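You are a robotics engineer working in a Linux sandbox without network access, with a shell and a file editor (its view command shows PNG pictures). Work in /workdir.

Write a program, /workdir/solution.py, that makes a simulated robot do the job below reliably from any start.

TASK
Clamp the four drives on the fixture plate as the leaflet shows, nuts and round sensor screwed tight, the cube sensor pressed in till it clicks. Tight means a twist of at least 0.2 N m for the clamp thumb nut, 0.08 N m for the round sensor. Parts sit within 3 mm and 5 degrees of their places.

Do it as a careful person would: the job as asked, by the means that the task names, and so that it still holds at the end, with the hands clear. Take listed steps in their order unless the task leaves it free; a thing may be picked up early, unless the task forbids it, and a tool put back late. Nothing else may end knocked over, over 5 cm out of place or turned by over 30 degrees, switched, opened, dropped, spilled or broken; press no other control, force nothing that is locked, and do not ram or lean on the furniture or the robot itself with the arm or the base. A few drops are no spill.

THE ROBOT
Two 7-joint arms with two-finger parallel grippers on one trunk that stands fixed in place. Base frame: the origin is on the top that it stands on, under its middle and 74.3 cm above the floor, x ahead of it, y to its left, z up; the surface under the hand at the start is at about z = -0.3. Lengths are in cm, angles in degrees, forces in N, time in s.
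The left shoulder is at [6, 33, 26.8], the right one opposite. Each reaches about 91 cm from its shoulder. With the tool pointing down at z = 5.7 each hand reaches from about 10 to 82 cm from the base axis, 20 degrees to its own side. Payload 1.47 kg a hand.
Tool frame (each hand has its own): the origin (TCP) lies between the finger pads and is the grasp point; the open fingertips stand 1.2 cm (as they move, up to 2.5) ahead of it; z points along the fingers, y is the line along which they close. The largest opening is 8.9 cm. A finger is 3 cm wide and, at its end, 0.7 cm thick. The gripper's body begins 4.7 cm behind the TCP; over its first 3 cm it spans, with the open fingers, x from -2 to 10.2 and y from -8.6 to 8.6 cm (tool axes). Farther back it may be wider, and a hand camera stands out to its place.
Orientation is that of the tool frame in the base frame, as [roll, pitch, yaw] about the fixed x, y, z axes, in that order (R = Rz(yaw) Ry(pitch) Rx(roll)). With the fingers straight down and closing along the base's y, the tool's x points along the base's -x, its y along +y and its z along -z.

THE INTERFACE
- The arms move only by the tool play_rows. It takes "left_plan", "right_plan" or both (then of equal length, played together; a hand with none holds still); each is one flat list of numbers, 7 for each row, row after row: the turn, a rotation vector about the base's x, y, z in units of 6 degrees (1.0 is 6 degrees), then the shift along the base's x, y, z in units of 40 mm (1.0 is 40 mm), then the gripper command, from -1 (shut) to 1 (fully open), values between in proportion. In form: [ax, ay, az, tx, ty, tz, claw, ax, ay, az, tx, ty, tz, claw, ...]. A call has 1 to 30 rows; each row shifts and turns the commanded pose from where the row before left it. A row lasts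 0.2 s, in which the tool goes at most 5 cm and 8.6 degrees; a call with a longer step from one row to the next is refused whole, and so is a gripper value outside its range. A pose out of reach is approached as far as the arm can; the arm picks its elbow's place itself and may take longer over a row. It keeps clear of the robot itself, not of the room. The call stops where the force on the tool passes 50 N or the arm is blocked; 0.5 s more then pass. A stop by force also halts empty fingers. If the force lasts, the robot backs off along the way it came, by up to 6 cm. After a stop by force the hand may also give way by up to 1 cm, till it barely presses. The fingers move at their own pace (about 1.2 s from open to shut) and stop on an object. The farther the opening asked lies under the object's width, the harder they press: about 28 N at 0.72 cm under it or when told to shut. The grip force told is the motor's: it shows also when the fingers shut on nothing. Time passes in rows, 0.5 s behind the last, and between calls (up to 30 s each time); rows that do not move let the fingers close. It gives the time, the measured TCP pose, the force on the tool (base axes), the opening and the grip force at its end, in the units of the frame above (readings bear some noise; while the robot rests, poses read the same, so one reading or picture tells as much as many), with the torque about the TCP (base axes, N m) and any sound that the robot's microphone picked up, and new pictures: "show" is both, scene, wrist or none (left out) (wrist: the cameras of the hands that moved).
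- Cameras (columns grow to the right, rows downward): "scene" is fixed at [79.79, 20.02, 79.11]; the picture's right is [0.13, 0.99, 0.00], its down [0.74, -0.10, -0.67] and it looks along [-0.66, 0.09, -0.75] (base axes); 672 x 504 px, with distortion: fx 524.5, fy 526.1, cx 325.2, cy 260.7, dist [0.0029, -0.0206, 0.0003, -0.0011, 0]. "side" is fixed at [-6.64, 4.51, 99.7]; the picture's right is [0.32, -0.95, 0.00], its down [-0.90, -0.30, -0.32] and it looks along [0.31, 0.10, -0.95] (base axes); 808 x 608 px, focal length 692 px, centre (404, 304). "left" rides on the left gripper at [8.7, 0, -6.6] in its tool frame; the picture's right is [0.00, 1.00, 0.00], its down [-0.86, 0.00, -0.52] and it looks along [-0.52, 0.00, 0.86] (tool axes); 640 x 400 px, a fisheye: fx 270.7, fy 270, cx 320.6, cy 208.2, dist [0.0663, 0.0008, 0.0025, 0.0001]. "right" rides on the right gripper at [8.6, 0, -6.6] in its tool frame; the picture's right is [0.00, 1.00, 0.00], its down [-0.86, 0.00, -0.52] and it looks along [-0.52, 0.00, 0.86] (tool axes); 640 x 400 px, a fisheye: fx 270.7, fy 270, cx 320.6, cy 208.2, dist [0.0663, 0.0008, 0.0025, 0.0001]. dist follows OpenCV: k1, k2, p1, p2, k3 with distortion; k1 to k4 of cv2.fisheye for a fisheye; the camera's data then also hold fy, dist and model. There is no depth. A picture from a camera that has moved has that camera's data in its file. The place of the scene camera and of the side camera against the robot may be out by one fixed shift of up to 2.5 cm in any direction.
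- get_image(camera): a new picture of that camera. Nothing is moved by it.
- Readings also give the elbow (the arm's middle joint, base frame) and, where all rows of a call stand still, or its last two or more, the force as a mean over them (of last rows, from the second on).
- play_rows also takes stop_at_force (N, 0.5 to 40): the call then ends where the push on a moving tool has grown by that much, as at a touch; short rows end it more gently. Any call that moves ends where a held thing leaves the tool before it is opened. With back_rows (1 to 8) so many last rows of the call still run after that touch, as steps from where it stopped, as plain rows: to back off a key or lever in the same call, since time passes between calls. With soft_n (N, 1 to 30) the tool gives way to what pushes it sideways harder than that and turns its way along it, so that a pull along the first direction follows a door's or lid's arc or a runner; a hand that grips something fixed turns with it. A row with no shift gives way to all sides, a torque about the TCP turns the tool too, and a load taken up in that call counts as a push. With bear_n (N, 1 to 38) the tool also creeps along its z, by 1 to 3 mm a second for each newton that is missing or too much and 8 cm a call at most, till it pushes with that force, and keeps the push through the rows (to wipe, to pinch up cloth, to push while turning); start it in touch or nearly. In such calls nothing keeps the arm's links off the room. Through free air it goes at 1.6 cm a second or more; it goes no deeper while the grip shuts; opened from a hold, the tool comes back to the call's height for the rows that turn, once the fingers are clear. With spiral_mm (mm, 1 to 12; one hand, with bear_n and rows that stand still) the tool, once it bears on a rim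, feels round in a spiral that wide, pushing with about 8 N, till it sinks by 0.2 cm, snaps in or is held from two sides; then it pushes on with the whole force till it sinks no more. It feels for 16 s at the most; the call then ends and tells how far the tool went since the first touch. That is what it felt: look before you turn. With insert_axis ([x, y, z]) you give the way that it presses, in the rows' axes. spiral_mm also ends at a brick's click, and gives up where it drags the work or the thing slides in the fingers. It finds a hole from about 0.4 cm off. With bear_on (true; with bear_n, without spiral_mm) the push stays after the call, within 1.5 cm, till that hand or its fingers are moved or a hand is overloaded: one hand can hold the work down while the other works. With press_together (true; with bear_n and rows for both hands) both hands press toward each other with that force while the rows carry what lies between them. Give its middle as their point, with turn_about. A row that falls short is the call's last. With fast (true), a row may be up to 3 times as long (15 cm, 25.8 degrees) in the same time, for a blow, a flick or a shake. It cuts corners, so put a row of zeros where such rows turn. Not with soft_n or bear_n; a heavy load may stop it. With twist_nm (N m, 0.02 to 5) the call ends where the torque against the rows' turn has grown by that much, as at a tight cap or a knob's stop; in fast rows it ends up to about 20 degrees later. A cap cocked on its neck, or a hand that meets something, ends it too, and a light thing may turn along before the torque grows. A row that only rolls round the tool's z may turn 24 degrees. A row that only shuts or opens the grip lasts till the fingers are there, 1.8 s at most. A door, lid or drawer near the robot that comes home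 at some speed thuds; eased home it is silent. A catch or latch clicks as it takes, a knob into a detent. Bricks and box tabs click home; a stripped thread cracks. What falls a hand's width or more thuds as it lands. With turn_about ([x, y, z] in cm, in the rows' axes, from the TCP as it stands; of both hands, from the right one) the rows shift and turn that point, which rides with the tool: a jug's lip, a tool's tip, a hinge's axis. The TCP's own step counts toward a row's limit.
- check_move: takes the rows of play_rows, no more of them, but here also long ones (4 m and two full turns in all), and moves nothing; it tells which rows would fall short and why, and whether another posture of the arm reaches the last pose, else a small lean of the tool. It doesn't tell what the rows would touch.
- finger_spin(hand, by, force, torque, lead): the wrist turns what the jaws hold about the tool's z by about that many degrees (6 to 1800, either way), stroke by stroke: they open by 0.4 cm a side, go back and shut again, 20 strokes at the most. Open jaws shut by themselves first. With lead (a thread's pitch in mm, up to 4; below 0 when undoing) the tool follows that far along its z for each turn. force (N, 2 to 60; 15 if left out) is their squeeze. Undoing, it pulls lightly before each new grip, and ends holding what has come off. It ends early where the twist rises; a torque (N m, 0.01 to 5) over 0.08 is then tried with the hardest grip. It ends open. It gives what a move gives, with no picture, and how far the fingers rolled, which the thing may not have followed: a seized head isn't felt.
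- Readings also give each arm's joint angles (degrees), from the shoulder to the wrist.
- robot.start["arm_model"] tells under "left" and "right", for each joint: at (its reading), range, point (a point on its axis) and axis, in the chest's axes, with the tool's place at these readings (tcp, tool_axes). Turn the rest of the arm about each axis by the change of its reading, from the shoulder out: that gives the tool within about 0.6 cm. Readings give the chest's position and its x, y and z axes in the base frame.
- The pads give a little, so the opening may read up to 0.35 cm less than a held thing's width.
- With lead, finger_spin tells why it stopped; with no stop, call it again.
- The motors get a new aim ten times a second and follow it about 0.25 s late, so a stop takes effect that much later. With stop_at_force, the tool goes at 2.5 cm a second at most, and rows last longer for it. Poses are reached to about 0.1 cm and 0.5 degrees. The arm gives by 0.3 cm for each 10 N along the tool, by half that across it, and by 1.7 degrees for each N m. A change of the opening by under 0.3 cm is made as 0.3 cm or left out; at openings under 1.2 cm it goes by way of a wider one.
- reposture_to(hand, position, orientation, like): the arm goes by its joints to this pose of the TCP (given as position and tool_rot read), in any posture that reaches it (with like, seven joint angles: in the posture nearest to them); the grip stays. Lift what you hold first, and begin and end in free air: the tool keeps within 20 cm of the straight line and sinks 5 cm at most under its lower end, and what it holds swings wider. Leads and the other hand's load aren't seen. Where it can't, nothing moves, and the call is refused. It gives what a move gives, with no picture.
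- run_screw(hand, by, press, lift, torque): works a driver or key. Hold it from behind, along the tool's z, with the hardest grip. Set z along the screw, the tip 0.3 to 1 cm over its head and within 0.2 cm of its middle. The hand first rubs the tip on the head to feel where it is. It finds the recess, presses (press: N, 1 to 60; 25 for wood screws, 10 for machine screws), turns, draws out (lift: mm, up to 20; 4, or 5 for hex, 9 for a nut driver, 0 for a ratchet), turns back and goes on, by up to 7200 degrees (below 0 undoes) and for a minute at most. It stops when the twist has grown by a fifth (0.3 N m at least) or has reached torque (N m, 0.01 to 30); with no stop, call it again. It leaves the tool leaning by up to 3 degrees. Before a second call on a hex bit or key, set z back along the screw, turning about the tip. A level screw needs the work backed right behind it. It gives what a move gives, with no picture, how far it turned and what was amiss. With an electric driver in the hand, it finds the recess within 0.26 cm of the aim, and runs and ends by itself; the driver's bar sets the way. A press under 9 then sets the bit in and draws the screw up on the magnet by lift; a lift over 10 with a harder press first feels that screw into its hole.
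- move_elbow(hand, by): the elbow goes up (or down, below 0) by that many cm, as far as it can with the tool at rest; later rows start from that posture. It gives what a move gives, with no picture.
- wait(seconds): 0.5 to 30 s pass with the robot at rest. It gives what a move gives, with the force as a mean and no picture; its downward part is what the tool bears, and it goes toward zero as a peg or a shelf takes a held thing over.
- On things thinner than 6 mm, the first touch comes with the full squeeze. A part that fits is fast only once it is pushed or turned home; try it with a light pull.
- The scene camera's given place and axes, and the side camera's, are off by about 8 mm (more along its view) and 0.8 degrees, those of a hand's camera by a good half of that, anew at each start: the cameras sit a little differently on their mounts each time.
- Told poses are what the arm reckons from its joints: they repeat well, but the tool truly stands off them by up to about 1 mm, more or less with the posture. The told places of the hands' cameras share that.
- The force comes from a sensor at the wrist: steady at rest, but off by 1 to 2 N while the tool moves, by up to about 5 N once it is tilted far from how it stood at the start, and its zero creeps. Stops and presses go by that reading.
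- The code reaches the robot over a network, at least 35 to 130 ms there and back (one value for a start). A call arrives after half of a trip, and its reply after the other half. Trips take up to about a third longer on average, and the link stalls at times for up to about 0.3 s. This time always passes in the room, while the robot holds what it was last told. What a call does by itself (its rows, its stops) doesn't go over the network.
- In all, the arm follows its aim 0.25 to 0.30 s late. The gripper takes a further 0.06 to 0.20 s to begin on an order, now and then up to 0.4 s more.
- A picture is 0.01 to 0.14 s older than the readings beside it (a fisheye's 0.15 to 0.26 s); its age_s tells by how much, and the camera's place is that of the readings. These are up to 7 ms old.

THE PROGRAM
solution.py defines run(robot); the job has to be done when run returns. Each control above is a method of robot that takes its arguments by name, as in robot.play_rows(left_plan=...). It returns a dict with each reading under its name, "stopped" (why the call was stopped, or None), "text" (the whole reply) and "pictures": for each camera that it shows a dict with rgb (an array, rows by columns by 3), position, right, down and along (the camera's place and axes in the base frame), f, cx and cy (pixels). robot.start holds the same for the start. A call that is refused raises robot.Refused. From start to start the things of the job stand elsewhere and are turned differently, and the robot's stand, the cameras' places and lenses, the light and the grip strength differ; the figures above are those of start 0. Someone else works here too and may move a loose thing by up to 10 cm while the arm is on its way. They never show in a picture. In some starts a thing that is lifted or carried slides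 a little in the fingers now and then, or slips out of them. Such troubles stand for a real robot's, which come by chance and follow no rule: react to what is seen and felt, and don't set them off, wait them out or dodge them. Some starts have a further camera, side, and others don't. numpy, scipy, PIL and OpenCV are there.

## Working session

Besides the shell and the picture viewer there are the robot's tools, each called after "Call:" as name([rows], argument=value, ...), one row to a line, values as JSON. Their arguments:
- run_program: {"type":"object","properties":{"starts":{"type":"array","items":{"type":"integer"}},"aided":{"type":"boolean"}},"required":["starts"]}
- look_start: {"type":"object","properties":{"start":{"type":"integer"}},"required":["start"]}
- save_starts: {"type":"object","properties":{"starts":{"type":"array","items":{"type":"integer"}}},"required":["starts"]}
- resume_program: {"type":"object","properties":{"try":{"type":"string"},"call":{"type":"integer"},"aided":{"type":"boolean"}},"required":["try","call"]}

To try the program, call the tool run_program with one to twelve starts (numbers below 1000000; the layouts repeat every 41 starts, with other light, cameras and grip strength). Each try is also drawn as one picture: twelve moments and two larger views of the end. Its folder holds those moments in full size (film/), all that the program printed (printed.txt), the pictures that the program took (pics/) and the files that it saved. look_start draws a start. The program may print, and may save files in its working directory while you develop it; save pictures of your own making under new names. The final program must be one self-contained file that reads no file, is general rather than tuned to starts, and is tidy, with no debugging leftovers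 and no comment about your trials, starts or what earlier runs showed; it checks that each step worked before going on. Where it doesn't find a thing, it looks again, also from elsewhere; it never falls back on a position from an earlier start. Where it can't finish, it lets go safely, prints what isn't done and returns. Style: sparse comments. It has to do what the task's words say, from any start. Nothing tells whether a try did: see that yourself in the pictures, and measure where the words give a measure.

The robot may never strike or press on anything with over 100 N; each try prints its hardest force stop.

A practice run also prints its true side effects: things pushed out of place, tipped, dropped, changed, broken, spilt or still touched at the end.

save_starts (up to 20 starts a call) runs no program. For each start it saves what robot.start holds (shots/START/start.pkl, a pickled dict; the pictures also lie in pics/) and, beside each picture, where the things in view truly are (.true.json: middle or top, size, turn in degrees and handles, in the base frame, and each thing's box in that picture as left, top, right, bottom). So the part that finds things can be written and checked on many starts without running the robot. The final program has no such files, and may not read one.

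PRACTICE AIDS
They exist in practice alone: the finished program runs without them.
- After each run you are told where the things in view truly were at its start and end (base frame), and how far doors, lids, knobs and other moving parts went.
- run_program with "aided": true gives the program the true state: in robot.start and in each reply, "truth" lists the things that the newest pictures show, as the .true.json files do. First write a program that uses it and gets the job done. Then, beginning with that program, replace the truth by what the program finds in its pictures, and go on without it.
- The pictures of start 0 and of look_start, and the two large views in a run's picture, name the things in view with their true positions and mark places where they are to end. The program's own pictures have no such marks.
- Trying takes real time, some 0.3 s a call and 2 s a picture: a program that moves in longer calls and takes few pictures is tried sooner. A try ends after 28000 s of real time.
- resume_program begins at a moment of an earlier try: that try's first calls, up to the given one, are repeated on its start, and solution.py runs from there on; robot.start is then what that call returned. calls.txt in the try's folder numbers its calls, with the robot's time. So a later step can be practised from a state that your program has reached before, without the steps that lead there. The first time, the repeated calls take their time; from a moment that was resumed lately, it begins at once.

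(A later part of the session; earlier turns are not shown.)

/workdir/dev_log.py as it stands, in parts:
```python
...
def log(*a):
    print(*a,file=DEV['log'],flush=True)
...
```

Call:
run_program(starts=[0,2,3,4,6,7,14,42], aided=true)

```text
start 0: the program ran to its end; ended at 1490 s after 622 calls; force stops 0; side effects: none; picture: runs/022_start0/film.png
truly, at the start (base frame, cm): fixture plate middle [14.3, 13.6, 5.4], turned -83.0 degrees; comb block middle [40.9, 31.6, 1.2], turned -66.0 degrees; comb block middle [37.2, 11.9, 1.2], turned 130.0 degrees; red test drive middle [24.6, 34.4, 3.8], turned -82.0 degrees; yellow test drive middle [23.9, 39.5, 3.8], turned -82.0 degrees; blue test drive middle [24.9, 31.8, 3.8], turned -82.0 degrees; green test drive middle [24.2, 37.0, 3.8], turned -82.0 degrees; spacer sleeve middle [37.0, 3.1, 4.0], turned -85.0 degrees; spacer sleeve middle [37.6, -2.4, 4.0], turned -85.0 degrees; clamp bar middle [35.3, 27.1, 0.6], turned -85.0 degrees; clamp thumb nut middle [17.2, -0.3, 0.7], turned 52.0 degrees; clamp thumb nut middle [37.0, -7.1, 0.7], turned 153.0 degrees; round sensor middle [29.1, 25.9, 0.6], turned 59.0 degrees; cube sensor middle [47.5, -3.0, 0.5], turned -179.0 degrees; peg board middle [31.1, -0.2, 0.8], turned -85.0 degrees; memory strip middle [32.3, -12.6, 1.9], turned 5.0 degrees
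truly, at the end (base frame, cm): fixture plate middle [14.3, 13.6, 5.4], turned -82.0 degrees; comb block middle [19.2, 14.2, 2.5], turned 98.0 degrees; comb block middle [9.5, 13.0, 2.5], turned -82.0 degrees; red test drive middle [13.9, 17.5, 5.3], turned -83.0 degrees; yellow test drive middle [14.2, 14.9, 5.3], turned -83.0 degrees; blue test drive middle [14.5, 12.3, 5.3], turned -83.0 degrees; green test drive middle [14.9, 9.7, 5.3], turned -83.0 degrees; spacer sleeve middle [13.4, 20.7, 5.2], turned -118.0 degrees; spacer sleeve middle [15.3, 6.4, 5.2], turned -87.0 degrees; clamp bar middle [14.3, 13.5, 9.7], turned -82.0 degrees; clamp thumb nut middle [15.3, 6.4, 11.0], turned 26.0 degrees; clamp thumb nut middle [13.4, 20.7, 11.0], turned 130.0 degrees; round sensor middle [10.2, 5.5, 3.7], turned -77.0 degrees; cube sensor middle [14.3, 13.5, 11.2], turned -82.0 degrees
Trying again: the red drive slipped out of the fingers.
Trying again: the yellow drive is not seen in its seat.
Trying again: the blue drive is not seen in its seat.
The fixture is built.

start 2: the program ran to its end; ended at 1455 s after 642 calls; force stops 0; side effects: none; picture: runs/022_start2/film.png
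truly, at the start (base frame, cm): fixture plate middle [29.4, 23.4, 4.7], turned -89.0 degrees; comb block middle [46.2, 29.8, 0.5], turned 94.0 degrees; comb block middle [47.1, 16.6, 0.5], turned 91.0 degrees; red test drive middle [29.8, 39.6, 3.1], turned -94.0 degrees; yellow test drive middle [30.2, 44.8, 3.1], turned -94.0 degrees; blue test drive middle [29.6, 37.0, 3.1], turned -94.0 degrees; green test drive middle [30.0, 42.2, 3.1], turned -94.0 degrees; spacer sleeve middle [30.6, 10.0, 3.3], turned -86.0 degrees; spacer sleeve middle [31.0, 4.4, 3.3], turned -86.0 degrees; clamp bar middle [40.4, 30.1, -0.1], turned -84.0 degrees; clamp thumb nut middle [16.3, 21.4, 0.0], turned -146.0 degrees; clamp thumb nut middle [39.0, 1.5, 0.0], turned 80.0 degrees; round sensor middle [37.9, 9.1, -0.1], turned 113.0 degrees; cube sensor middle [27.0, 10.0, 0.4], turned 19.0 degrees; memory strip middle [32.4, -6.8, 1.2], turned 1.0 degrees; memory strip middle [32.4, -9.2, 1.2], turned 1.0 degrees
truly, at the end (base frame, cm): fixture plate middle [29.3, 23.1, 4.7], turned -88.0 degrees; comb block middle [24.4, 22.9, 1.8], turned -87.0 degrees; comb block middle [34.2, 23.2, 1.8], turned 93.0 degrees; red test drive middle [29.1, 26.9, 4.6], turned -88.0 degrees; yellow test drive middle [29.2, 24.3, 4.6], turned -88.0 degrees; blue test drive middle [29.4, 21.7, 4.6], turned -88.0 degrees; green test drive middle [29.5, 19.1, 4.6], turned -88.0 degrees; spacer sleeve middle [29.1, 30.2, 4.5], turned -95.0 degrees; spacer sleeve middle [29.6, 15.9, 4.5], turned -94.0 degrees; clamp bar middle [29.3, 23.0, 9.0], turned -88.0 degrees; clamp thumb nut middle [29.1, 30.3, 10.3], turned -177.0 degrees; clamp thumb nut middle [29.6, 15.9, 10.3], turned 56.0 degrees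; round sensor middle [24.4, 15.5, 3.0], turned -98.0 degrees; cube sensor middle [29.3, 23.0, 10.5], turned -178.0 degrees
Trying again: the red drive is not seen in its seat.
Trying again: the yellow drive is not seen in its seat.
Trying again: the clamp bar does not go into its seat.
Trying again: the cube sensor is no longer where it was.
The fixture is built.

start 3: the program ran to its end; ended at 655 s after 328 calls; force stops 14, the hardest at 114 N; side effects: none; picture: runs/022_start3/film.png
truly, at the start (base frame, cm): fixture plate middle [29.5, 17.2, 5.3], turned -97.0 degrees; comb block middle [41.4, 32.8, 1.2], turned 148.0 degrees; comb block middle [48.9, 19.1, 1.2], turned -111.0 degrees; red test drive middle [24.7, 34.1, 3.8], turned -87.0 degrees; yellow test drive middle [24.4, 39.3, 3.8], turned -87.0 degrees; blue test drive middle [24.9, 31.5, 3.8], turned -87.0 degrees; green test drive middle [24.6, 36.7, 3.8], turned -87.0 degrees; spacer sleeve middle [36.4, 1.3, 3.9], turned -97.0 degrees; spacer sleeve middle [35.7, -4.3, 3.9], turned -97.0 degrees; clamp bar middle [41.2, 13.8, 0.5], turned -109.0 degrees; clamp thumb nut middle [18.1, 19.6, 0.6], turned -178.0 degrees; clamp thumb nut middle [27.5, -7.2, 0.6], turned -154.0 degrees; round sensor middle [16.5, -0.3, 0.5], turned 121.0 degrees; cube sensor middle [24.1, 2.3, 1.1], turned 8.0 degrees; drive fixture leaflet middle [61.7, 13.4, 12.9], turned -97.0 degrees; drive holder middle [24.7, 35.4, 0.9], turned -87.0 degrees
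truly, at the end (base frame, cm): fixture plate middle [29.6, 17.1, 5.3], turned -96.0 degrees; comb block middle [41.4, 32.8, 1.2], turned 148.0 degrees; comb block middle [15.8, 7.1, 0.7], turned -60.0 degrees; red test drive middle [24.7, 34.1, 3.8], turned -87.0 degrees; yellow test drive middle [24.4, 39.3, 3.8], turned -87.0 degrees; blue test drive middle [24.9, 31.5, 3.8], turned -87.0 degrees; green test drive middle [24.6, 36.7, 3.8], turned -87.0 degrees; spacer sleeve middle [36.4, 1.3, 3.9], turned -97.0 degrees; spacer sleeve middle [35.7, -4.3, 3.9], turned -97.0 degrees; clamp bar middle [41.2, 13.8, 0.5], turned -109.0 degrees; clamp thumb nut middle [14.1, 20.0, 0.6], turned -139.0 degrees; clamp thumb nut middle [27.5, -7.2, 0.6], turned -154.0 degrees; round sensor middle [23.6, 10.3, 3.6], turned -123.0 degrees; cube sensor middle [24.1, 2.3, 1.1], turned 8.0 degrees
Trying again: the first comb slipped out of the fingers.
Trying again: the fingers do not get round the first comb.
Trying again: the fingers do not get round the first comb.
Trying again: the right arm finds no way to [17.  8. 16.].
Trying again: the fingers do not get round the first comb.
Trying again: the fingers do not get round the first comb.
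Trying again: the right arm finds no way to [17.  8. 16.].
Stopping: the right arm finds no way to [17.  8. 16.].
Not done: first comb, second comb, red drive, yellow drive, blue drive, green drive, first sleeve, second sleeve, clamp bar, first thumb nut, second thumb nut, cube sensor.

start 4: the program ran to its end; ended at 611 s after 376 calls; force stops 0; side effects: none; picture: runs/022_start4/film.png
truly, at the start (base frame, cm): fixture plate middle [31.9, 10.5, 5.6], turned -96.0 degrees; comb block middle [50.4, 5.9, 1.5], turned -103.0 degrees; comb block middle [46.6, -11.8, 1.5], turned 82.0 degrees; red test drive middle [32.2, 27.9, 4.1], turned -101.0 degrees; yellow test drive middle [33.1, 33.1, 4.1], turned -101.0 degrees; blue test drive middle [31.7, 25.4, 4.1], turned -101.0 degrees; green test drive middle [32.6, 30.5, 4.1], turned -101.0 degrees; spacer sleeve middle [39.1, -5.4, 4.2], turned -93.0 degrees; spacer sleeve middle [38.8, -11.0, 4.2], turned -93.0 degrees; clamp bar middle [45.0, 7.6, 0.8], turned -102.0 degrees; clamp thumb nut middle [45.7, 25.2, 0.9], turned -123.0 degrees; clamp thumb nut middle [13.1, 4.8, 0.9], turned -94.0 degrees; round sensor middle [49.1, 19.6, 0.8], turned -14.0 degrees; cube sensor middle [14.1, 12.2, 0.8], turned -19.0 degrees; drive holder middle [32.4, 29.2, 1.2], turned -101.0 degrees; peg board middle [32.8, -7.9, 1.1], turned -93.0 degrees
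truly, at the end (base frame, cm): fixture plate middle [31.9, 10.5, 5.6], turned -96.0 degrees; comb block middle [50.4, 5.9, 1.5], turned -103.0 degrees; comb block middle [46.6, -11.8, 1.5], turned 82.0 degrees; red test drive middle [32.2, 27.9, 4.1], turned -101.0 degrees; yellow test drive middle [33.1, 33.1, 4.1], turned -101.0 degrees; blue test drive middle [31.7, 25.4, 4.1], turned -101.0 degrees; green test drive middle [32.6, 30.5, 4.1], turned -101.0 degrees; spacer sleeve middle [39.1, -5.4, 4.2], turned -93.0 degrees; spacer sleeve middle [38.8, -11.0, 4.2], turned -93.0 degrees; clamp bar middle [45.0, 7.6, 0.8], turned -102.0 degrees; clamp thumb nut middle [45.7, 25.2, 0.9], turned -123.0 degrees; clamp thumb nut middle [13.1, 4.8, 0.9], turned -94.0 degrees; round sensor middle [49.2, 20.3, 0.8], turned -7.0 degrees; cube sensor middle [14.1, 12.2, 0.8], turned -19.0 degrees
Stopping: the round sensor does not get to its seat.
Not done: round sensor, first comb, second comb, red drive, yellow drive, blue drive, green drive, first sleeve, second sleeve, clamp bar, first thumb nut, second thumb nut, cube sensor.

start 6: the program ran to its end; ended at 1545 s after 820 calls; force stops 0; side effects: none; picture: runs/022_start6/film.png
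truly, at the start (base frame, cm): fixture plate middle [23.4, 46.2, 5.5], turned -177.0 degrees; comb block middle [38.4, 64.2, 1.4], turned 79.0 degrees; comb block middle [44.7, 46.1, 1.4], turned -90.0 degrees; red test drive middle [18.5, 63.3, 4.0], turned -129.0 degrees; yellow test drive middle [21.8, 67.4, 4.0], turned -129.0 degrees; blue test drive middle [16.9, 61.3, 4.0], turned -129.0 degrees; green test drive middle [20.2, 65.3, 4.0], turned -129.0 degrees; spacer sleeve middle [43.0, 32.6, 4.1], turned -97.0 degrees; spacer sleeve middle [42.3, 27.0, 4.1], turned -97.0 degrees; clamp bar middle [38.5, 48.1, 0.7], turned -98.0 degrees; clamp thumb nut middle [22.8, 31.3, 0.8], turned -82.0 degrees; clamp thumb nut middle [22.7, 23.6, 0.8], turned -43.0 degrees; round sensor middle [35.9, 29.6, 1.3], turned -82.0 degrees; cube sensor middle [35.1, 21.9, 0.7], turned -126.0 degrees; memory strip middle [29.3, 10.2, 2.0], turned -3.0 degrees; memory strip middle [29.4, 12.6, 2.0], turned -3.0 degrees
truly, at the end (base frame, cm): fixture plate middle [25.9, 46.6, 5.5], turned -176.0 degrees; comb block middle [26.2, 41.6, 2.7], turned 4.0 degrees; comb block middle [25.6, 51.4, 2.7], turned -176.0 degrees; red test drive middle [29.8, 46.8, 5.5], turned -176.0 degrees; yellow test drive middle [27.2, 46.5, 5.5], turned -176.0 degrees; blue test drive middle [24.6, 46.5, 5.5], turned -176.0 degrees; green test drive middle [22.0, 46.3, 5.5], turned -177.0 degrees; spacer sleeve middle [33.1, 47.0, 5.3], turned -96.0 degrees; spacer sleeve middle [18.7, 46.1, 5.3], turned -25.0 degrees; clamp bar middle [25.9, 46.5, 9.8], turned -176.0 degrees; clamp thumb nut middle [22.8, 31.3, 0.8], turned -82.0 degrees; clamp thumb nut middle [22.7, 23.6, 0.8], turned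 -43.0 degrees; round sensor middle [18.2, 51.3, 3.8], turned 162.0 degrees; cube sensor middle [35.1, 21.9, 0.7], turned -126.0 degrees; drive holder middle [19.4, 64.3, 1.1], turned -129.0 degrees
Trying again: the left arm does not reach [16. 16.  4.].
Trying again: the round sensor is not seen in its seat.
Trying again: the first comb is not seen in its seat.
Trying again: the second comb slipped out of the fingers.
Trying again: the second comb is not seen in its seat.
Trying again: the blue drive slipped out of the fingers.
Trying again: the first sleeve slipped out of the fingers.
Trying again: the second sleeve is no longer where it was.
Trying again: the second sleeve is no longer where it was.
Trying again: the left arm does not reach [23. 24.  7.].
Trying again: the left arm does not reach [23. 24.  7.].
Trying again: the left arm does not reach [23. 24.  7.].
Trying again: the left arm does not reach [23. 24.  7.].
Trying again: the left arm does not reach [23. 24.  7.].
Trying again: the left arm does not reach [23. 24.  7.].
Trying again: the left arm does not reach [23. 24.  7.].
Stopping: the left arm does not reach [23. 24.  7.].
Not done: first thumb nut, second thumb nut, cube sensor.

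start 7: the program ran to its end; ended at 1202 s after 537 calls; force stops 0; side effects: none; picture: runs/022_start7/film.png
truly, at the start (base frame, cm): fixture plate middle [20.6, 53.3, 5.0], turned -160.0 degrees; comb block middle [38.0, 74.3, 0.9], turned -71.0 degrees; comb block middle [42.5, 57.6, 0.9], turned -106.0 degrees; red test drive middle [18.2, 70.4, 3.5], turned -70.0 degrees; yellow test drive middle [16.5, 75.3, 3.5], turned -70.0 degrees; blue test drive middle [19.1, 68.0, 3.5], turned -70.0 degrees; green test drive middle [17.3, 72.9, 3.5], turned -70.0 degrees; spacer sleeve middle [40.5, 37.0, 3.7], turned -92.0 degrees; spacer sleeve middle [40.4, 31.4, 3.7], turned -92.0 degrees; clamp bar middle [36.1, 58.6, 0.2], turned -86.0 degrees; clamp thumb nut middle [29.9, 38.8, 1.0], turned 177.0 degrees; clamp thumb nut middle [28.5, 30.5, 1.0], turned 75.0 degrees; round sensor middle [23.1, 32.7, 0.3], turned 139.0 degrees; cube sensor middle [35.4, 47.0, 0.2], turned -83.0 degrees; burn-in card middle [32.7, 2.9, 1.1], turned -86.0 degrees; memory strip middle [31.6, 17.9, 1.6], turned 4.0 degrees
truly, at the end (base frame, cm): fixture plate middle [20.5, 53.1, 5.0], turned -159.0 degrees; comb block middle [18.7, 57.6, 2.2], turned -159.0 degrees; comb block middle [22.3, 48.6, 2.2], turned 21.0 degrees; red test drive middle [24.1, 54.5, 5.0], turned -158.0 degrees; yellow test drive middle [21.7, 53.6, 5.0], turned -158.0 degrees; blue test drive middle [19.3, 52.7, 5.0], turned -158.0 degrees; green test drive middle [16.8, 51.7, 5.0], turned -158.0 degrees; spacer sleeve middle [27.2, 55.7, 4.9], turned -100.0 degrees; spacer sleeve middle [13.8, 50.5, 4.9], turned -101.0 degrees; clamp bar middle [20.5, 53.1, 9.3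], turned -159.0 degrees; clamp thumb nut middle [13.8, 50.5, 10.7], turned 117.0 degrees; clamp thumb nut middle [27.2, 55.7, 10.7], turned 91.0 degrees; round sensor middle [11.8, 55.3, 3.4], turned 70.0 degrees; cube sensor middle [20.5, 53.1, 10.8], turned 111.0 degrees; drive holder middle [17.8, 71.6, 0.6], turned -70.0 degrees
Trying again: the round sensor is no longer where it was.
Trying again: the second sleeve is no longer where it was.
The fixture is built.

start 14: the program ran to its end; ended at 304 s after 111 calls; force stops 0; side effects: none; picture: runs/022_start14/film.png
truly, at the start (base frame, cm): fixture plate middle [20.3, 17.3, 5.6], turned 172.0 degrees; comb block middle [43.6, 21.9, 1.5], turned -115.0 degrees; comb block middle [42.0, 3.8, 1.5], turned 78.0 degrees; red test drive middle [27.0, 31.0, 4.1], turned -105.0 degrees; yellow test drive middle [28.3, 36.0, 4.1], turned -105.0 degrees; blue test drive middle [26.3, 28.5, 4.1], turned -105.0 degrees; green test drive middle [27.7, 33.5, 4.1], turned -105.0 degrees; spacer sleeve middle [32.3, -1.1, 4.2], turned -95.0 degrees; spacer sleeve middle [31.9, -6.7, 4.2], turned -95.0 degrees; clamp bar middle [36.9, 18.8, 0.8], turned -97.0 degrees; clamp thumb nut middle [13.8, -7.8, 0.9], turned -132.0 degrees; clamp thumb nut middle [26.3, -10.2, 0.9], turned -138.0 degrees; round sensor middle [33.8, 5.1, 0.8], turned 124.0 degrees; cube sensor middle [14.4, 6.3, 0.8], turned -150.0 degrees; drive fixture leaflet middle [57.1, 11.9, 13.2], turned -95.0 degrees; peg board middle [25.9, -3.4, 1.1], turned -95.0 degrees
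truly, at the end (base frame, cm): fixture plate middle [20.3, 17.3, 5.6], turned 172.0 degrees; comb block middle [43.6, 21.9, 1.5], turned -115.0 degrees; comb block middle [42.0, 3.8, 1.5], turned 78.0 degrees; red test drive middle [27.0, 31.0, 4.1], turned -105.0 degrees; yellow test drive middle [28.3, 36.0, 4.1], turned -105.0 degrees; blue test drive middle [26.3, 28.5, 4.1], turned -105.0 degrees; green test drive middle [27.7, 33.5, 4.1], turned -105.0 degrees; spacer sleeve middle [32.3, -1.1, 4.2], turned -95.0 degrees; spacer sleeve middle [31.9, -6.7, 4.2], turned -95.0 degrees; clamp bar middle [36.9, 18.8, 0.8], turned -97.0 degrees; clamp thumb nut middle [13.8, -7.8, 0.9], turned -132.0 degrees; clamp thumb nut middle [26.3, -10.2, 0.9], turned -138.0 degrees; round sensor middle [33.8, 5.1, 0.8], turned 124.0 degrees; cube sensor middle [14.4, 6.3, 0.8], turned -150.0 degrees
Trying again: no hand can get at the seat of the round sensor.
Trying again: no hand can get at the seat of the round sensor.
Trying again: no hand can get at the seat of the round sensor.
Trying again: no hand can get at the seat of the round sensor.
Trying again: no hand can get at the seat of the round sensor.
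Trying again: no hand can get at the seat of the round sensor.
Trying again: no hand can get at the seat of the round sensor.
Stopping: no hand can get at the seat of the round sensor.
Not done: round sensor, first comb, second comb, red drive, yellow drive, blue drive, green drive, first sleeve, second sleeve, clamp bar, first thumb nut, second thumb nut, cube sensor.

start 42: the program ran to its end; ended at 1229 s after 529 calls; force stops 0; side effects: none; picture: runs/022_start42/film.png
truly, at the start (base frame, cm): fixture plate middle [22.4, 10.1, 5.1], turned -28.0 degrees; comb block middle [49.6, 24.7, 1.0], turned -80.0 degrees; comb block middle [47.0, -5.6, 1.0], turned 75.0 degrees; red test drive middle [30.0, 25.9, 3.6], turned -99.0 degrees; yellow test drive middle [30.8, 31.0, 3.6], turned -99.0 degrees; blue test drive middle [29.6, 23.3, 3.6], turned -99.0 degrees; green test drive middle [30.4, 28.5, 3.6], turned -99.0 degrees; spacer sleeve middle [37.9, -5.5, 3.7], turned -95.0 degrees; spacer sleeve middle [37.4, -11.1, 3.7], turned -95.0 degrees; clamp bar middle [41.9, 7.8, 0.3], turned -95.0 degrees; clamp thumb nut middle [35.9, -15.9, 0.4], turned -107.0 degrees; clamp thumb nut middle [15.5, -16.3, 0.4], turned 89.0 degrees; round sensor middle [36.3, 10.2, 0.3], turned 171.0 degrees; cube sensor middle [42.6, -16.2, 0.3], turned -84.0 degrees; drive fixture leaflet middle [61.5, 0.3, 12.7], turned -95.0 degrees; peg board middle [31.5, -7.7, 0.6], turned -95.0 degrees
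truly, at the end (base frame, cm): fixture plate middle [22.4, 10.4, 5.1], turned -29.0 degrees; comb block middle [24.8, 14.6, 2.3], turned 151.0 degrees; comb block middle [20.0, 6.1, 2.3], turned -29.0 degrees; red test drive middle [19.0, 12.2, 5.1], turned -29.0 degrees; yellow test drive middle [21.3, 11.0, 5.1], turned -29.0 degrees; blue test drive middle [23.6, 9.8, 5.1], turned -29.0 degrees; green test drive middle [25.8, 8.4, 5.1], turned -29.0 degrees; spacer sleeve middle [16.1, 13.8, 4.9], turned -89.0 degrees; spacer sleeve middle [28.7, 6.9, 4.9], turned -95.0 degrees; clamp bar middle [22.5, 10.3, 9.4], turned -29.0 degrees; clamp thumb nut middle [16.1, 13.9, 10.7], turned -122.0 degrees; clamp thumb nut middle [28.7, 6.9, 10.7], turned 77.0 degrees; round sensor middle [26.4, 2.2, 3.4], turned -100.0 degrees; cube sensor middle [22.5, 10.3, 10.9], turned 151.0 degrees
Trying again: the green drive is not seen in its seat.
Trying again: the fingers did not close on the cube sensor.
The fixture is built.
```

```bash
cd /workdir; grep -h ^END runs/022_start*/log.txt; cat > lc.sh <<'E'
#!/bin/bash
# lc.sh RUN START FROM_PATTERN COUNT : compact log with calls
grep -A ${4:-60} -m1 -E "$3" runs/$1_start$2/log.txt | sed 's/stopped in row \([0-9]*\) ([a-z]* hand): the force on the tool changed.*/TOUCH\1/; s/{stop_at_force: /{/; s/ T\[[^]]*\]//; s/play_r/p/; s/^ *//' | cut -c1-${5:-210}
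E
chmod +x lc.sh; ./lc.sh 022 3 "STEP first comb" 75
```

```text
END t 1490.4 real 2134
END t 303.5 real 542
END t 1455.0 real 2097
END t 655.4 real 854
END t 610.6 real 850
END t 1229.4 real 1823
END t 1545.1 real 1872
END t 1201.8 real 1810
STEP first comb call 148 t 349.8
PLAN first comb sweep 0 ('right', 'cost 0.0', 'open 3.20', 'seat', array([24.95, 17.58,  0.82])) 0s
#149 354.8 r repost  p[48.94,19.14,17.13] r[179.9,0.0,-110.6] F[0.0,0.0,0.7] w2.85/0.2 q[67,50,-32,57,25,78,150] d2 
#150 356.1 r p1  p[48.94,19.15,17.13] r[179.9,0.0,-110.6] F[-0.2,-0.2,0.6] w3.25/0.1  
fit v26 first comb 1 0.25 e0.74 p0.98 s0.73 n141 moved [0.03 0.02 0.  ] off[ 0.07  0.07 -0.08] yaw0.3 tilt0.0/0
#153 361.9 r p20 {5.0} p[48.88,19.16,7.13] r[179.9,-0.1,-110.6] F[0.4,-0.3,0.0] w3.25/0.2  
fit v27 first comb 1 0.25 e0.67 p0.97 s0.65 n198 moved [-0.    0.04  0.01] off[ 0.07  0.11 -0.08] yaw0.3 tilt0.0/0
fit v27 first comb 2 0.08 e0.70 p0.98 s0.68 n339 moved [-0.   -0.01  0.01] off[ 0.07  0.1  -0.08] yaw0.3 tilt0.0/0
#156 365.5 r p9 {5.0} p[48.89,19.18,3.15] r[179.9,-0.1,-110.6] F[0.3,-0.2,0.3] w3.25/0.1  
#157 366.8 r p1  p[48.91,19.17,3.18] r[179.9,0.0,-110.6] F[0.1,-0.1,0.2] w2.01/28.0  
#158 368.6 r p6 {38} p[48.96,19.1,5.69] r[179.9,-0.1,-110.6] F[0.1,-0.2,-0.4] w2.01/27.7  
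#159 370.8 r p8  p[48.96,19.1,17.22] r[179.9,-0.1,-110.6] F[0.1,-0.4,-0.3] w2.01/28.1  
#160 372.7 r repost  p[25.73,17.88,17.43] r[-179.6,0.3,-97.3] F[0.3,-0.1,0.3] w0.0/22.4 q[100,20,-36,104,13,59,157] d2 heard: thud | stopped (right hand): the held thing left the tool; the commanded pose is now
TROUBLE the first comb slipped out of the fingers
LOCATE first comb
#161 373.8 r repost  p[25.75,10.8,19.26] r[-180.0,-5.7,-90.0] F[0.2,-0.5,0.1] w0.0/22.8 q[112,12,-48,112,7,65,151] d3 
#162 375.8 r p1  p[25.75,10.79,19.27] r[-180.0,-5.8,-90.0] F[0.2,-0.5,0.2] w8.87/0.1  
#165 379.3 r repost  p[32.9,17.95,19.24] r[179.9,-6.1,0.0] F[0.2,-0.2,0.2] w8.87/0.0 q[48,21,18,97,-14,61,72] d0 
#168 383.0 r repost  p[25.73,14.03,19.25] r[179.9,-5.9,90.2] F[0.1,-0.2,0.3] w8.87/0.1 q[48,6,19,118,0,51,-24] d5 
#171 385.6 r repost  p[34.08,14.31,23.49] r[173.3,-6.8,107.7] F[0.0,0.0,0.3] w8.87/0.0 q[42,9,18,108,-2,54,-46] d2 
#172 387.7 r repost  p[23.63,17.98,19.28] r[179.9,-6.2,-179.8] F[-0.1,-0.4,0.2] w8.87/0.0 q[70,16,-2,102,7,64,-115] d2 
fit v31 fixture plate 4 0.25 e0.62 p0.99 s0.62 n1392 moved [-0.11  0.01  0.01] off[ 0.01 -0.04 -0.05] yaw-0.2 tilt0.0/0
fit v31 first comb 4 0.25 e0.10 p0.20 s0.02 n395 moved [ 0.63 -0.18  0.45] off[  8.2  -13.78   0.37] yaw-78.2 tilt3.3/0
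fit v31 first comb 4 0.25 e0.30 p0.96 s0.28 n529 moved [-0.06  0.02  0.27] off[ 4.59 -0.31  1.88] yaw5.9 tilt1.1/90
fit v31 first comb 4 0.25 e0.30 p0.96 s0.29 n539 moved [-0.06  0.13 -0.14] off[ 4.59 -0.19  1.87] yaw5.9 tilt1.8/90
fit v31 blue drive 4 0.25 e0.83 p0.99 s0.82 n145 moved [ 0.01 -0.06  0.  ] off[ 0.03 -0.01 -0.08] yaw0.4 tilt0.0/0
fit v31 second thumb nut 4 0.25 e0.07 p0.05 s0.00 n110 moved [-0.15  0.08  0.  ] off[ 3.86 -0.22 -0.03] yaw-17.7 tilt0.0/0
fit v31 cube sensor 4 0.25 e0.64 p0.75 s0.48 n71 moved [-0.   -0.09  0.  ] off[ 0.05 -0.06 -0.1 ] yaw44.6 tilt90.0/90
find first comb True ([0.77, 0.72, 0.64], [0.71, 0.62, 0.55, 0.51, 0.09, 0.09, 0.07, 0.06, 0.37, 0.22, 0.11, 0.11, 0.11, 0.11, 0.09, 0.08, 0.21, 0.21, 0.09, 0.13, 0.06, 0.05, 0.14, 0.1, 0.1, 0.11, 0.11, 0.09, 0
find second thumb nut True ([0.87, 0.84, 0.76], [0.67, 0.34, 0.32, 0.37]) s0.67 1s
LOCATED first comb [20.25 17.89  0.71] off[-0.05 -0.01  0.01] yaw-0.2 tilt88.6/90
PLAN first comb sweep 0 ('right', 'cost 7.0', 'open 3.90', 'bench', array([16.9 ,  7.95,  0.62])) 1s
#175 399.0 r repost  p[31.26,21.94,20.61] r[-179.7,13.5,-155.5] F[0.1,-0.5,0.1] w8.87/0.0 q[36,24,38,97,-30,58,-119] d0 
#176 400.8 r repost  p[19.63,14.82,17.19] r[178.7,-0.1,-102.2] F[-0.1,-0.1,0.4] w8.87/0.0 q[2,47,88,112,-48,73,-150] d1 
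#177 402.6 r p1  p[19.62,14.8,17.16] r[178.7,-0.2,-102.2] F[0.0,-0.2,0.2] w3.91/0.1  
fit v32 first comb 1 0.25 e0.84 p0.96 s0.80 n114 moved [ 0.02  0.1  -0.05] off[-0.03  0.09 -0.03] yaw-0.5 tilt88.8/90
#180 408.5 r p21 {5.0} p[19.56,15.01,7.05] r[-179.9,0.0,-102.2] F[0.3,-0.1,0.6] w3.91/0.0  
fit v33 first comb 1 0.25 e0.80 p0.98 s0.79 n153 moved [0.02 0.08 0.  ] off[-0.01  0.17 -0.08] yaw-0.4 tilt90.0/90
fit v33 first comb 2 0.08 e0.80 p0.97 s0.78 n266 moved [ 0.   -0.02  0.01] off[-0.01  0.15 -0.08] yaw-0.4 tilt90.0/90
#183 412.1 r p9 {5.0} p[19.68,15.02,3.13] r[-179.9,0.0,-102.2] F[0.1,-0.4,0.2] w3.91/0.1  
#184 413.3 r p1  p[19.68,15.02,3.13] r[-179.9,0.0,-102.2] F[0.1,-0.6,0.3] w3.01/27.9  
#185 414.9 r p5 {38} p[19.62,15.05,5.65] r[-179.9,0.0,-102.3] F[-0.1,-0.6,-0.4] w3.01/27.7  
#186 417.0 r p8  p[19.64,15.09,17.11] r[-179.9,-0.1,-102.3] F[-0.4,-0.2,-0.4] w3.01/27.9  
#187 421.0 r repost  p[42.11,17.31,23.18] r[-179.6,-17.8,62.6] F[0.2,0.0,-0.2] w3.01/27.7 q[14,22,45,101,-18,47,2] d2 
#188 424.2 r repost  p[17.13,4.54,17.18] r[-180.0,-0.2,-59.9] F[-0.1,-0.7,-0.1] w3.01/28.4 q[60,-11,13,138,3,53,131] d5 
load v34 close e0.70 n163 wide e0.72  by [ 0.05  0.03 -0.02] 0.3 off[-0.12  0.05 -0.07] yaw0.1 tilt90.0/90
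#191 431.4 r p27 {5.0} p[17.17,4.5,3.82] r[179.9,-0.2,-59.8] F[0.1,-0.5,0.0] w3.01/27.7  
load v35 close e0.76 n163 wide e0.78  by [ 0.01 -0.01 -0.01] 0.1 off[-0.1   0.02  0.  ] yaw-0.0 tilt90.0/90
offer [17.14  4.6   3.12]
#194 433.4 r p1 {8} p[17.15,4.52,3.9] r[180.0,-0.2,-59.8] F[0.0,-0.3,0.1] w3.01/28.2  
#195 435.0 r p5 {4} p[17.2,4.56,3.12] r[180.0,-0.1,-59.8] F[-0.1,-0.9,1.7] w3.01/28.4  TOUCH5
offered [ 0.06 -0.04 -0.  ]
#196 436.0 r p1  p[17.21,4.55,3.12] r[180.0,-0.1,-59.8] F[0.2,-0.3,0.3] w3.91/0.1  
#197 438.2 r p8 {8} p[17.19,4.54,7.1] r[180.0,-0.1,-59.8] F[0.0,-0.3,0.6] w3.91/0.1  
fit v36 first comb 1 0.1 e0.81 p0.99 s0.81 n154 moved [-0.01  0.04  0.03] off[-0.05  0.11 -0.05] yaw0.1 tilt89.9/90
#200 441.1 r p6  p[17.12,4.53,16.13] r[-180.0,-0.4,-59.8] F[-0.1,-0.6,0.8] w3.91/0.0  
PLAN first comb sweep 0 ('left', 'cost 0.5', 'open 4.20', 'bench', array([15.6 ,  5.7 ,  4.92])) 2s
#201 445.1 r repost  p[52.88,-35.28,29.26] r[176.2,-0.1,-119.3] F[0.0,-0.6,0.3] w3.91/0.1 q[1,1,-5,104,2,78,115] d12 
#202 447.4 r repost  p[14.36,-80.92,41.38] r[173.2,-1.3,-179.7] F[0.0,-0.2,0.6] w3.91/0.1 q[-77,12,-4,70,1,105,99] d4 
#203 450.2 l repost  p[45.65,36.7,21.86] r[-149.4,-27.9,136.6] F[-0.4,0.3,-0.1] w3.04/0.0 q[24,25,-37,92,10,108,128] d1 
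#204 452.9 l repost  p[17.03,7.85,16.51] r[179.8,-55.9,120.4] F[-0.5,0.6,0.4] w3.04/0.0 q[125,37,-70,115,20,110,157] d1 
#205 454.1 l p1  p[17.04,7.85,16.5] r[179.9,-55.9,120.4] F[-0.2,0.5,0.2] w4.25/0.1  
fit v37 first comb 1 0.25 e0.90 p0.99 s0.89 n118 moved [ 0.03 -0.08  0.  ] off[-0.01  0.02 -0.08] yaw0.2 tilt90.0/90
#208 459.9 l p20 {5.0} p[17.0,7.85,6.49] r[179.9,-56.0,120.4] F[-0.4,0.4,0.1] w4.25/0.1  
fit v38 first comb 1 0.25 e0.89 p0.95 s0.84 n126 moved [0.03 0.01 0.  ] off[ 0.02  0.04 -0.08] yaw0.2 tilt90.0/90
fit v38 first comb 2 0.08 e0.88 p0.97 s0.86 n244 moved [-0.01 -0.    0.01] off[ 0.01  0.03 -0.08] yaw0.2 tilt90.0/90
#211 463.1 l p9 {5.0} p[17.03,7.88,4.09] r[179.9,-56.0,120.4] F[-0.8,0.8,0.6] w4.25/0.6  TOUCH7
TROUBLE the fingers do not get round the first comb
#212 465.3 l p8  p[17.06,7.81,16.11] r[179.9,-55.8,120.4] F[-0.4,0.7,0.3] w4.25/0.1  
LOCATE first comb
#213 467.9 l repost  p[15.72,14.32,19.29] r[-179.8,-5.8,90.1] F[-0.7,0.3,-0.3] w4.25/0.0 q[54,-50,10,161,5,74,148] d3 
#214 469.5 l p1  p[15.71,14.3,19.3] r[-179.8,-5.9,90.1] F[-0.4,0.0,-0.2] w8.87/0.0  
#217 473.0 l repost  p[22.88,7.16,19.25] r[179.9,-6.0,0.1] F[-0.2,0.2,0.4] w8.87/0.0 q[73,-34,-12,153,-14,58,70] d4 
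#220 476.5 l repost  p[15.67,0.04,19.27] r[180.0,-5.8,-90.0] F[-0.7,-0.2,-0.1] w8.87/0.1 q[85,-27,-12,150,-5,51,-13] d2 
#223 479.8 l repost  p[8.56,7.19,19.28] r[-179.9,-6.0,179.8] F[-0.5,0.0,-0.1] w8.87/0.1 q[107,-46,-25,158,-13,66,-86] d3 
fit v42 first comb 4 0.25 e0.72 p0.98 s0.71 n525 moved [0.03 0.02 0.1 ] off[0.04 0.05 0.02] yaw0.2 tilt89.3/90
```

```bash
cd /workdir && ./lc.sh 022 3 "#223 " 400 330 | grep -vE "^(fit|find)" | grep -B2 -A1 -E "stop|PLAN|TOUCH" | cut -c1-300 | head -60
```

```text
#223 479.8 l repost  p[8.56,7.19,19.28] r[-179.9,-6.0,179.8] F[-0.5,0.0,-0.1] w8.87/0.1 q[107,-46,-25,158,-13,66,-86] d3 
LOCATED first comb [15.74  7.15  0.72] off[0.04 0.05 0.02] yaw0.2 tilt89.4/90
PLAN first comb sweep 0 ('left', 'cost 0.5', 'open 4.20', 'bench', array([15.6 ,  5.7 ,  4.92])) 3s
#226 487.9 l repost  p[17.17,7.76,16.54] r[-179.1,-55.8,119.4] F[-0.2,0.3,-0.1] w8.87/0.0 q[5,33,66,116,-12,106,-156] d1 
#227 489.5 l p1  p[17.16,7.77,16.52] r[-179.2,-55.9,119.4] F[-0.3,0.5,-0.2] w4.25/0.0  
#230 495.4 l p21 {5.0} p[17.12,7.76,6.44] r[-179.9,-55.8,120.0] F[-0.5,0.6,0.1] w4.25/0.0  
#233 498.6 l p9 {5.0} p[17.17,7.81,4.17] r[-179.7,-56.0,119.8] F[-0.8,0.8,0.4] w4.25/0.0  TOUCH7
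TROUBLE the fingers do not get round the first comb
--
#245 515.0 l repost  p[15.75,14.23,19.32] r[179.9,-6.2,90.2] F[-0.6,-0.1,0.0] w8.83/0.1 q[16,-65,40,158,31,85,120] d0 
LOCATED first comb [15.74  7.15  0.72] off[0.04 0.05 0.02] yaw0.2 tilt89.3/90
PLAN first comb sweep 0 ('right', 'cost 0.5', 'open 4.20', 'bench', array([15.6 ,  5.7 ,  4.92])) 3s
#248 522.5 l repost  p[39.29,32.42,38.37] r[-173.8,4.5,123.9] F[-0.5,0.2,-0.5] w8.83/0.2 q[-32,-26,20,114,15,95,110] d0 
#249 524.1 l repost  p[14.15,80.86,41.26] r[-173.1,-1.0,-179.7] F[-0.7,0.6,-0.6] w8.83/0.2 q[-78,12,-4,71,1,105,100] d4 
#250 526.5 r repost  p[56.78,-62.8,36.42] r[178.2,-15.4,-50.6] F[0.1,-0.7,0.7] w3.91/0.0 q[-61,14,39,85,-18,72,31] d1 
#251 528.0 r repost  p[66.52,-44.54,37.12] r[169.7,-21.6,-1.2] F[1.1,-4.6,0.0] w3.91/0.1 q[-54,15,53,89,-24,61,7] d44 stops so far: 1, the hardest at 77 N | stopped (right hand): the force on the tool passed its limit at 77 N (the readings are from after the stop); the commanded pose is now the meas
#252 529.1 r repost  p[67.01,-43.9,36.34] r[177.1,-23.6,0.5] F[-6.3,-7.5,0.7] w3.91/0.0 q[-58,15,55,91,-14,56,-1] d25 stops so far: 2, the hardest at 77 N | stopped (right hand): the force on the tool passed its limit at 65 N (the readings are from after the stop); the commanded pose is now the meas
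#253 530.2 r repost  p[67.04,-43.15,35.73] r[-176.8,-24.2,2.9] F[-14.7,-7.4,-2.8] w3.41/0.1 q[-60,16,54,92,-6,56,-10] d38 stops so far: 3, the hardest at 77 N | stopped (right hand): the force on the tool passed its limit at 67 N (the readings are from after the stop); the commanded pose is now the 
#254 531.4 r repost  p[67.47,-42.96,35.14] r[-174.0,-28.6,6.7] F[-12.9,-1.7,-3.0] w3.69/0.7 q[-63,15,55,96,2,50,-20] d25 stops so far: 4, the hardest at 77 N | stopped (right hand): the force on the tool passed its limit at 71 N (the readings are from after the stop); the commanded pose is now the m
#255 532.8 r repost  p[67.88,-43.77,37.35] r[-180.0,-33.7,9.3] F[-3.6,-6.6,1.8] w3.47/0.0 q[-75,15,69,99,-4,44,-18] d21 stops so far: 5, the hardest at 77 N | stopped (right hand): the force on the tool passed its limit at 56 N (the readings are from after the stop); the commanded pose is now the me
TROUBLE the right arm finds no way to [17.  8. 16.]
LOCATE first comb
#256 534.0 r repost  p[67.55,-42.69,36.73] r[-175.6,-33.4,3.0] F[-10.5,-6.8,-3.1] w3.32/0.1 q[-74,12,66,101,1,43,-16] d50 stops so far: 6, the hardest at 77 N | stopped (right hand): the force on the tool passed its limit at 61 N (the readings are from after the stop); the commanded pose is now the 
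#257 535.2 r repost  p[67.49,-42.36,36.61] r[-172.8,-33.1,-2.3] F[-7.2,-8.7,2.1] w3.19/5.2 q[-71,10,64,101,3,42,-12] d71 stops so far: 7, the hardest at 77 N | stopped (right hand): the force on the tool passed its limit at 68 N (the readings are from after the stop); the commanded pose is now the m
#258 536.4 r repost  p[65.63,-39.24,35.14] r[-162.4,-26.9,-17.0] F[-37.0,-3.5,0.1] w3.63/4.9 q[-66,5,58,105,14,45,-4] d58 stops so far: 8, the hardest at 77 N | stopped (right hand): the force on the tool passed its limit at 68 N (the readings are from after the stop); the commanded pose is now the 
#259 537.4 r repost  p[62.87,-36.19,35.0] r[-155.4,-18.5,-32.1] F[2.1,-50.1,-0.5] w2.64/0.1 q[-55,-3,46,109,24,48,8] d39 stops so far: 9, the hardest at 77 N | stopped (right hand): the force on the tool passed its limit at 68 N (the readings are from after the stop); the commanded pose is now the m
#260 541.9 r repost  p[22.84,7.16,19.24] r[179.9,-5.9,0.0] F[0.1,-0.6,0.3] w3.07/0.0 q[109,-7,-38,130,-12,55,78] d1 stops so far: 9, the hardest at 77 N
#261 543.5 r p1  p[22.85,7.16,19.24] r[-180.0,-5.9,-0.1] F[0.0,-0.5,0.3] w8.83/0.1  stops so far: 9, the hardest at 77 N
#262 544.6 r wait  p[22.86,7.16,19.24] r[-180.0,-5.9,-0.1] F[-0.1,-0.5,0.3] w8.83/0.0  stops so far: 9, the hardest at 77 N
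#264 547.0 r repost  p[15.71,0.0,19.26] r[180.0,-6.2,-90.1] F[0.0,-0.4,0.3] w8.83/0.1 q[27,-24,44,139,16,66,150] d0 stops so far: 9, the hardest at 77 N
#265 548.1 r wait  p[15.72,0.02,19.29] r[180.0,-6.1,-90.0] F[0.3,-0.3,0.2] w8.83/0.0  stops so far: 9, the hardest at 77 N
#267 552.1 r repost  p[15.75,9.29,19.32] r[-179.7,-6.2,90.1] F[0.3,-0.1,0.1] w8.83/0.1 q[90,-9,-13,134,0,49,-13] d5 stops so far: 9, the hardest at 77 N
#268 553.2 r wait  p[15.75,9.28,19.32] r[-179.7,-6.2,90.0] F[0.1,0.0,0.2] w8.83/0.1  stops so far: 9, the hardest at 77 N
#270 555.8 r repost  p[8.64,7.12,19.25] r[-179.9,-6.0,179.9] F[0.2,-0.1,0.3] w8.83/0.1 q[74,-10,9,134,9,58,-102] d0 stops so far: 9, the hardest at 77 N
#271 556.8 r wait  p[8.64,7.11,19.25] r[-179.9,-6.0,179.9] F[0.0,-0.2,0.2] w8.83/0.0  stops so far: 9, the hardest at 77 N
LOCATED first comb [15.74  7.08  0.73] off[ 0.04 -0.02  0.03] yaw0.2 tilt89.1/90
PLAN first comb sweep 0 ('left', 'cost 0.5', 'open 4.20', 'bench', array([15.6 ,  5.7 ,  4.92])) 3s
#273 564.3 r repost  p[52.64,-29.89,30.9] r[-176.8,-5.2,101.6] F[-0.2,-0.1,0.3] w8.83/0.0 q[11,1,-9,102,5,81,-101] d14 stops so far: 9, the hardest at 77 N
#274 566.8 r repost  p[14.38,-80.78,41.38] r[-173.2,-1.2,19.8] F[0.1,-0.2,0.1] w8.83/0.1 q[-78,12,-3,70,1,105,-100] d3 stops so far: 9, the hardest at 77 N
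#275 570.4 l repost  p[45.58,36.93,22.12] r[-149.9,-26.9,136.6] F[-0.1,0.4,-0.1] w8.83/0.1 q[24,24,-38,93,10,107,127] d0 stops so far: 9, the hardest at 77 N
#276 573.1 l repost  p[17.16,7.77,16.42] r[-178.9,-56.0,119.4] F[0.1,0.2,-0.4] w8.83/0.0 q[124,36,-69,115,19,110,157] d1 stops so far: 9, the hardest at 77 N
#277 574.7 l p1  p[17.17,7.75,16.42] r[-178.9,-56.0,119.3] F[0.1,0.0,-0.1] w4.25/0.1  stops so far: 9, the hardest at 77 N
#278 575.7 l wait  p[17.17,7.75,16.42] r[-178.9,-56.0,119.3] F[0.2,0.3,-0.3] w4.25/0.1  stops so far: 9, the hardest at 77 N
#280 580.6 l p21 {5.0} p[17.18,7.76,6.36] r[-179.7,-55.9,120.0] F[-0.2,0.1,0.0] w4.25/0.1  stops so far: 9, the hardest at 77 N
#281 581.7 l wait  p[17.16,7.75,6.39] r[-179.7,-55.9,120.0] F[-0.5,0.1,0.0] w4.25/0.1  stops so far: 9, the hardest at 77 N
#283 583.8 l p9 {5.0} p[17.13,7.75,4.19] r[-179.6,-55.9,119.9] F[-1.1,0.3,1.0] w4.25/0.3  stops so far: 9, the hardest at 77 N | TOUCH7
TROUBLE the fingers do not get round the first comb
#284 586.0 l p8  p[17.13,7.73,16.12] r[-179.7,-55.8,120.0] F[-0.1,0.3,-0.1] w4.25/0.1  stops so far: 9, the hardest at 77 N
LOCATE first comb
#285 588.8 l repost  p[15.76,14.32,19.25] r[180.0,-6.0,89.9] F[-0.3,0.0,-0.1] w4.25/0.1 q[54,-50,10,161,5,74,148] d3 stops so far: 9, the hardest at 77 N
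#286 590.3 l p1  p[15.76,14.3,19.26] r[180.0,-6.0,89.9] F[-0.3,-0.1,-0.2] w8.87/0.1  stops so far: 9, the hardest at 77 N
#287 591.4 l wait  p[15.76,14.3,19.26] r[180.0,-6.0,89.9] F[-0.4,-0.1,-0.3] w8.87/0.2  stops so far: 9, the hardest at 77 N
#289 593.8 l repost  p[22.93,7.12,19.32] r[180.0,-5.9,-0.3] F[-0.7,0.0,-0.7] w8.87/0.2 q[73,-33,-12,153,-14,58,70] d3 stops so far: 9, the hardest at 77 N
#290 594.8 l wait  p[22.9,7.14,19.32] r[-180.0,-6.0,-0.1] F[-0.6,0.1,-0.6] w8.87/0.0  stops so far: 9, the hardest at 77 N
#292 597.3 l repost  p[15.76,-0.02,19.3] r[180.0,-5.8,-90.2] F[-0.6,-0.4,-0.2] w8.87/0.1 q[85,-27,-12,150,-5,52,-13] d2 stops so far: 9, the hardest at 77 N
#293 598.4 l wait  p[15.77,-0.0,19.3] r[180.0,-5.8,-90.0] F[-0.6,-0.2,-0.1] w8.87/0.1  stops so far: 9, the hardest at 77 N
#295 601.4 l repost  p[8.62,7.04,19.29] r[179.9,-6.0,180.0] F[-0.5,0.0,-0.3] w8.87/0.0 q[107,-45,-25,157,-12,66,-86] d3 stops so far: 9, the hardest at 77 N
#296 602.5 l wait  p[8.62,7.04,19.29] r[180.0,-6.0,180.0] F[-0.5,0.0,-0.2] w8.87/0.0  stops so far: 9, the hardest at 77 N
LOCATED first comb [15.77  7.14  0.7 ] off[-0.03  0.04  0.  ] yaw0.2 tilt89.4/90
PLAN first comb sweep 0 ('left', 'cost 0.5', 'open 4.20', 'bench', array([15.6 ,  5.7 ,  4.92])) 3s
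```

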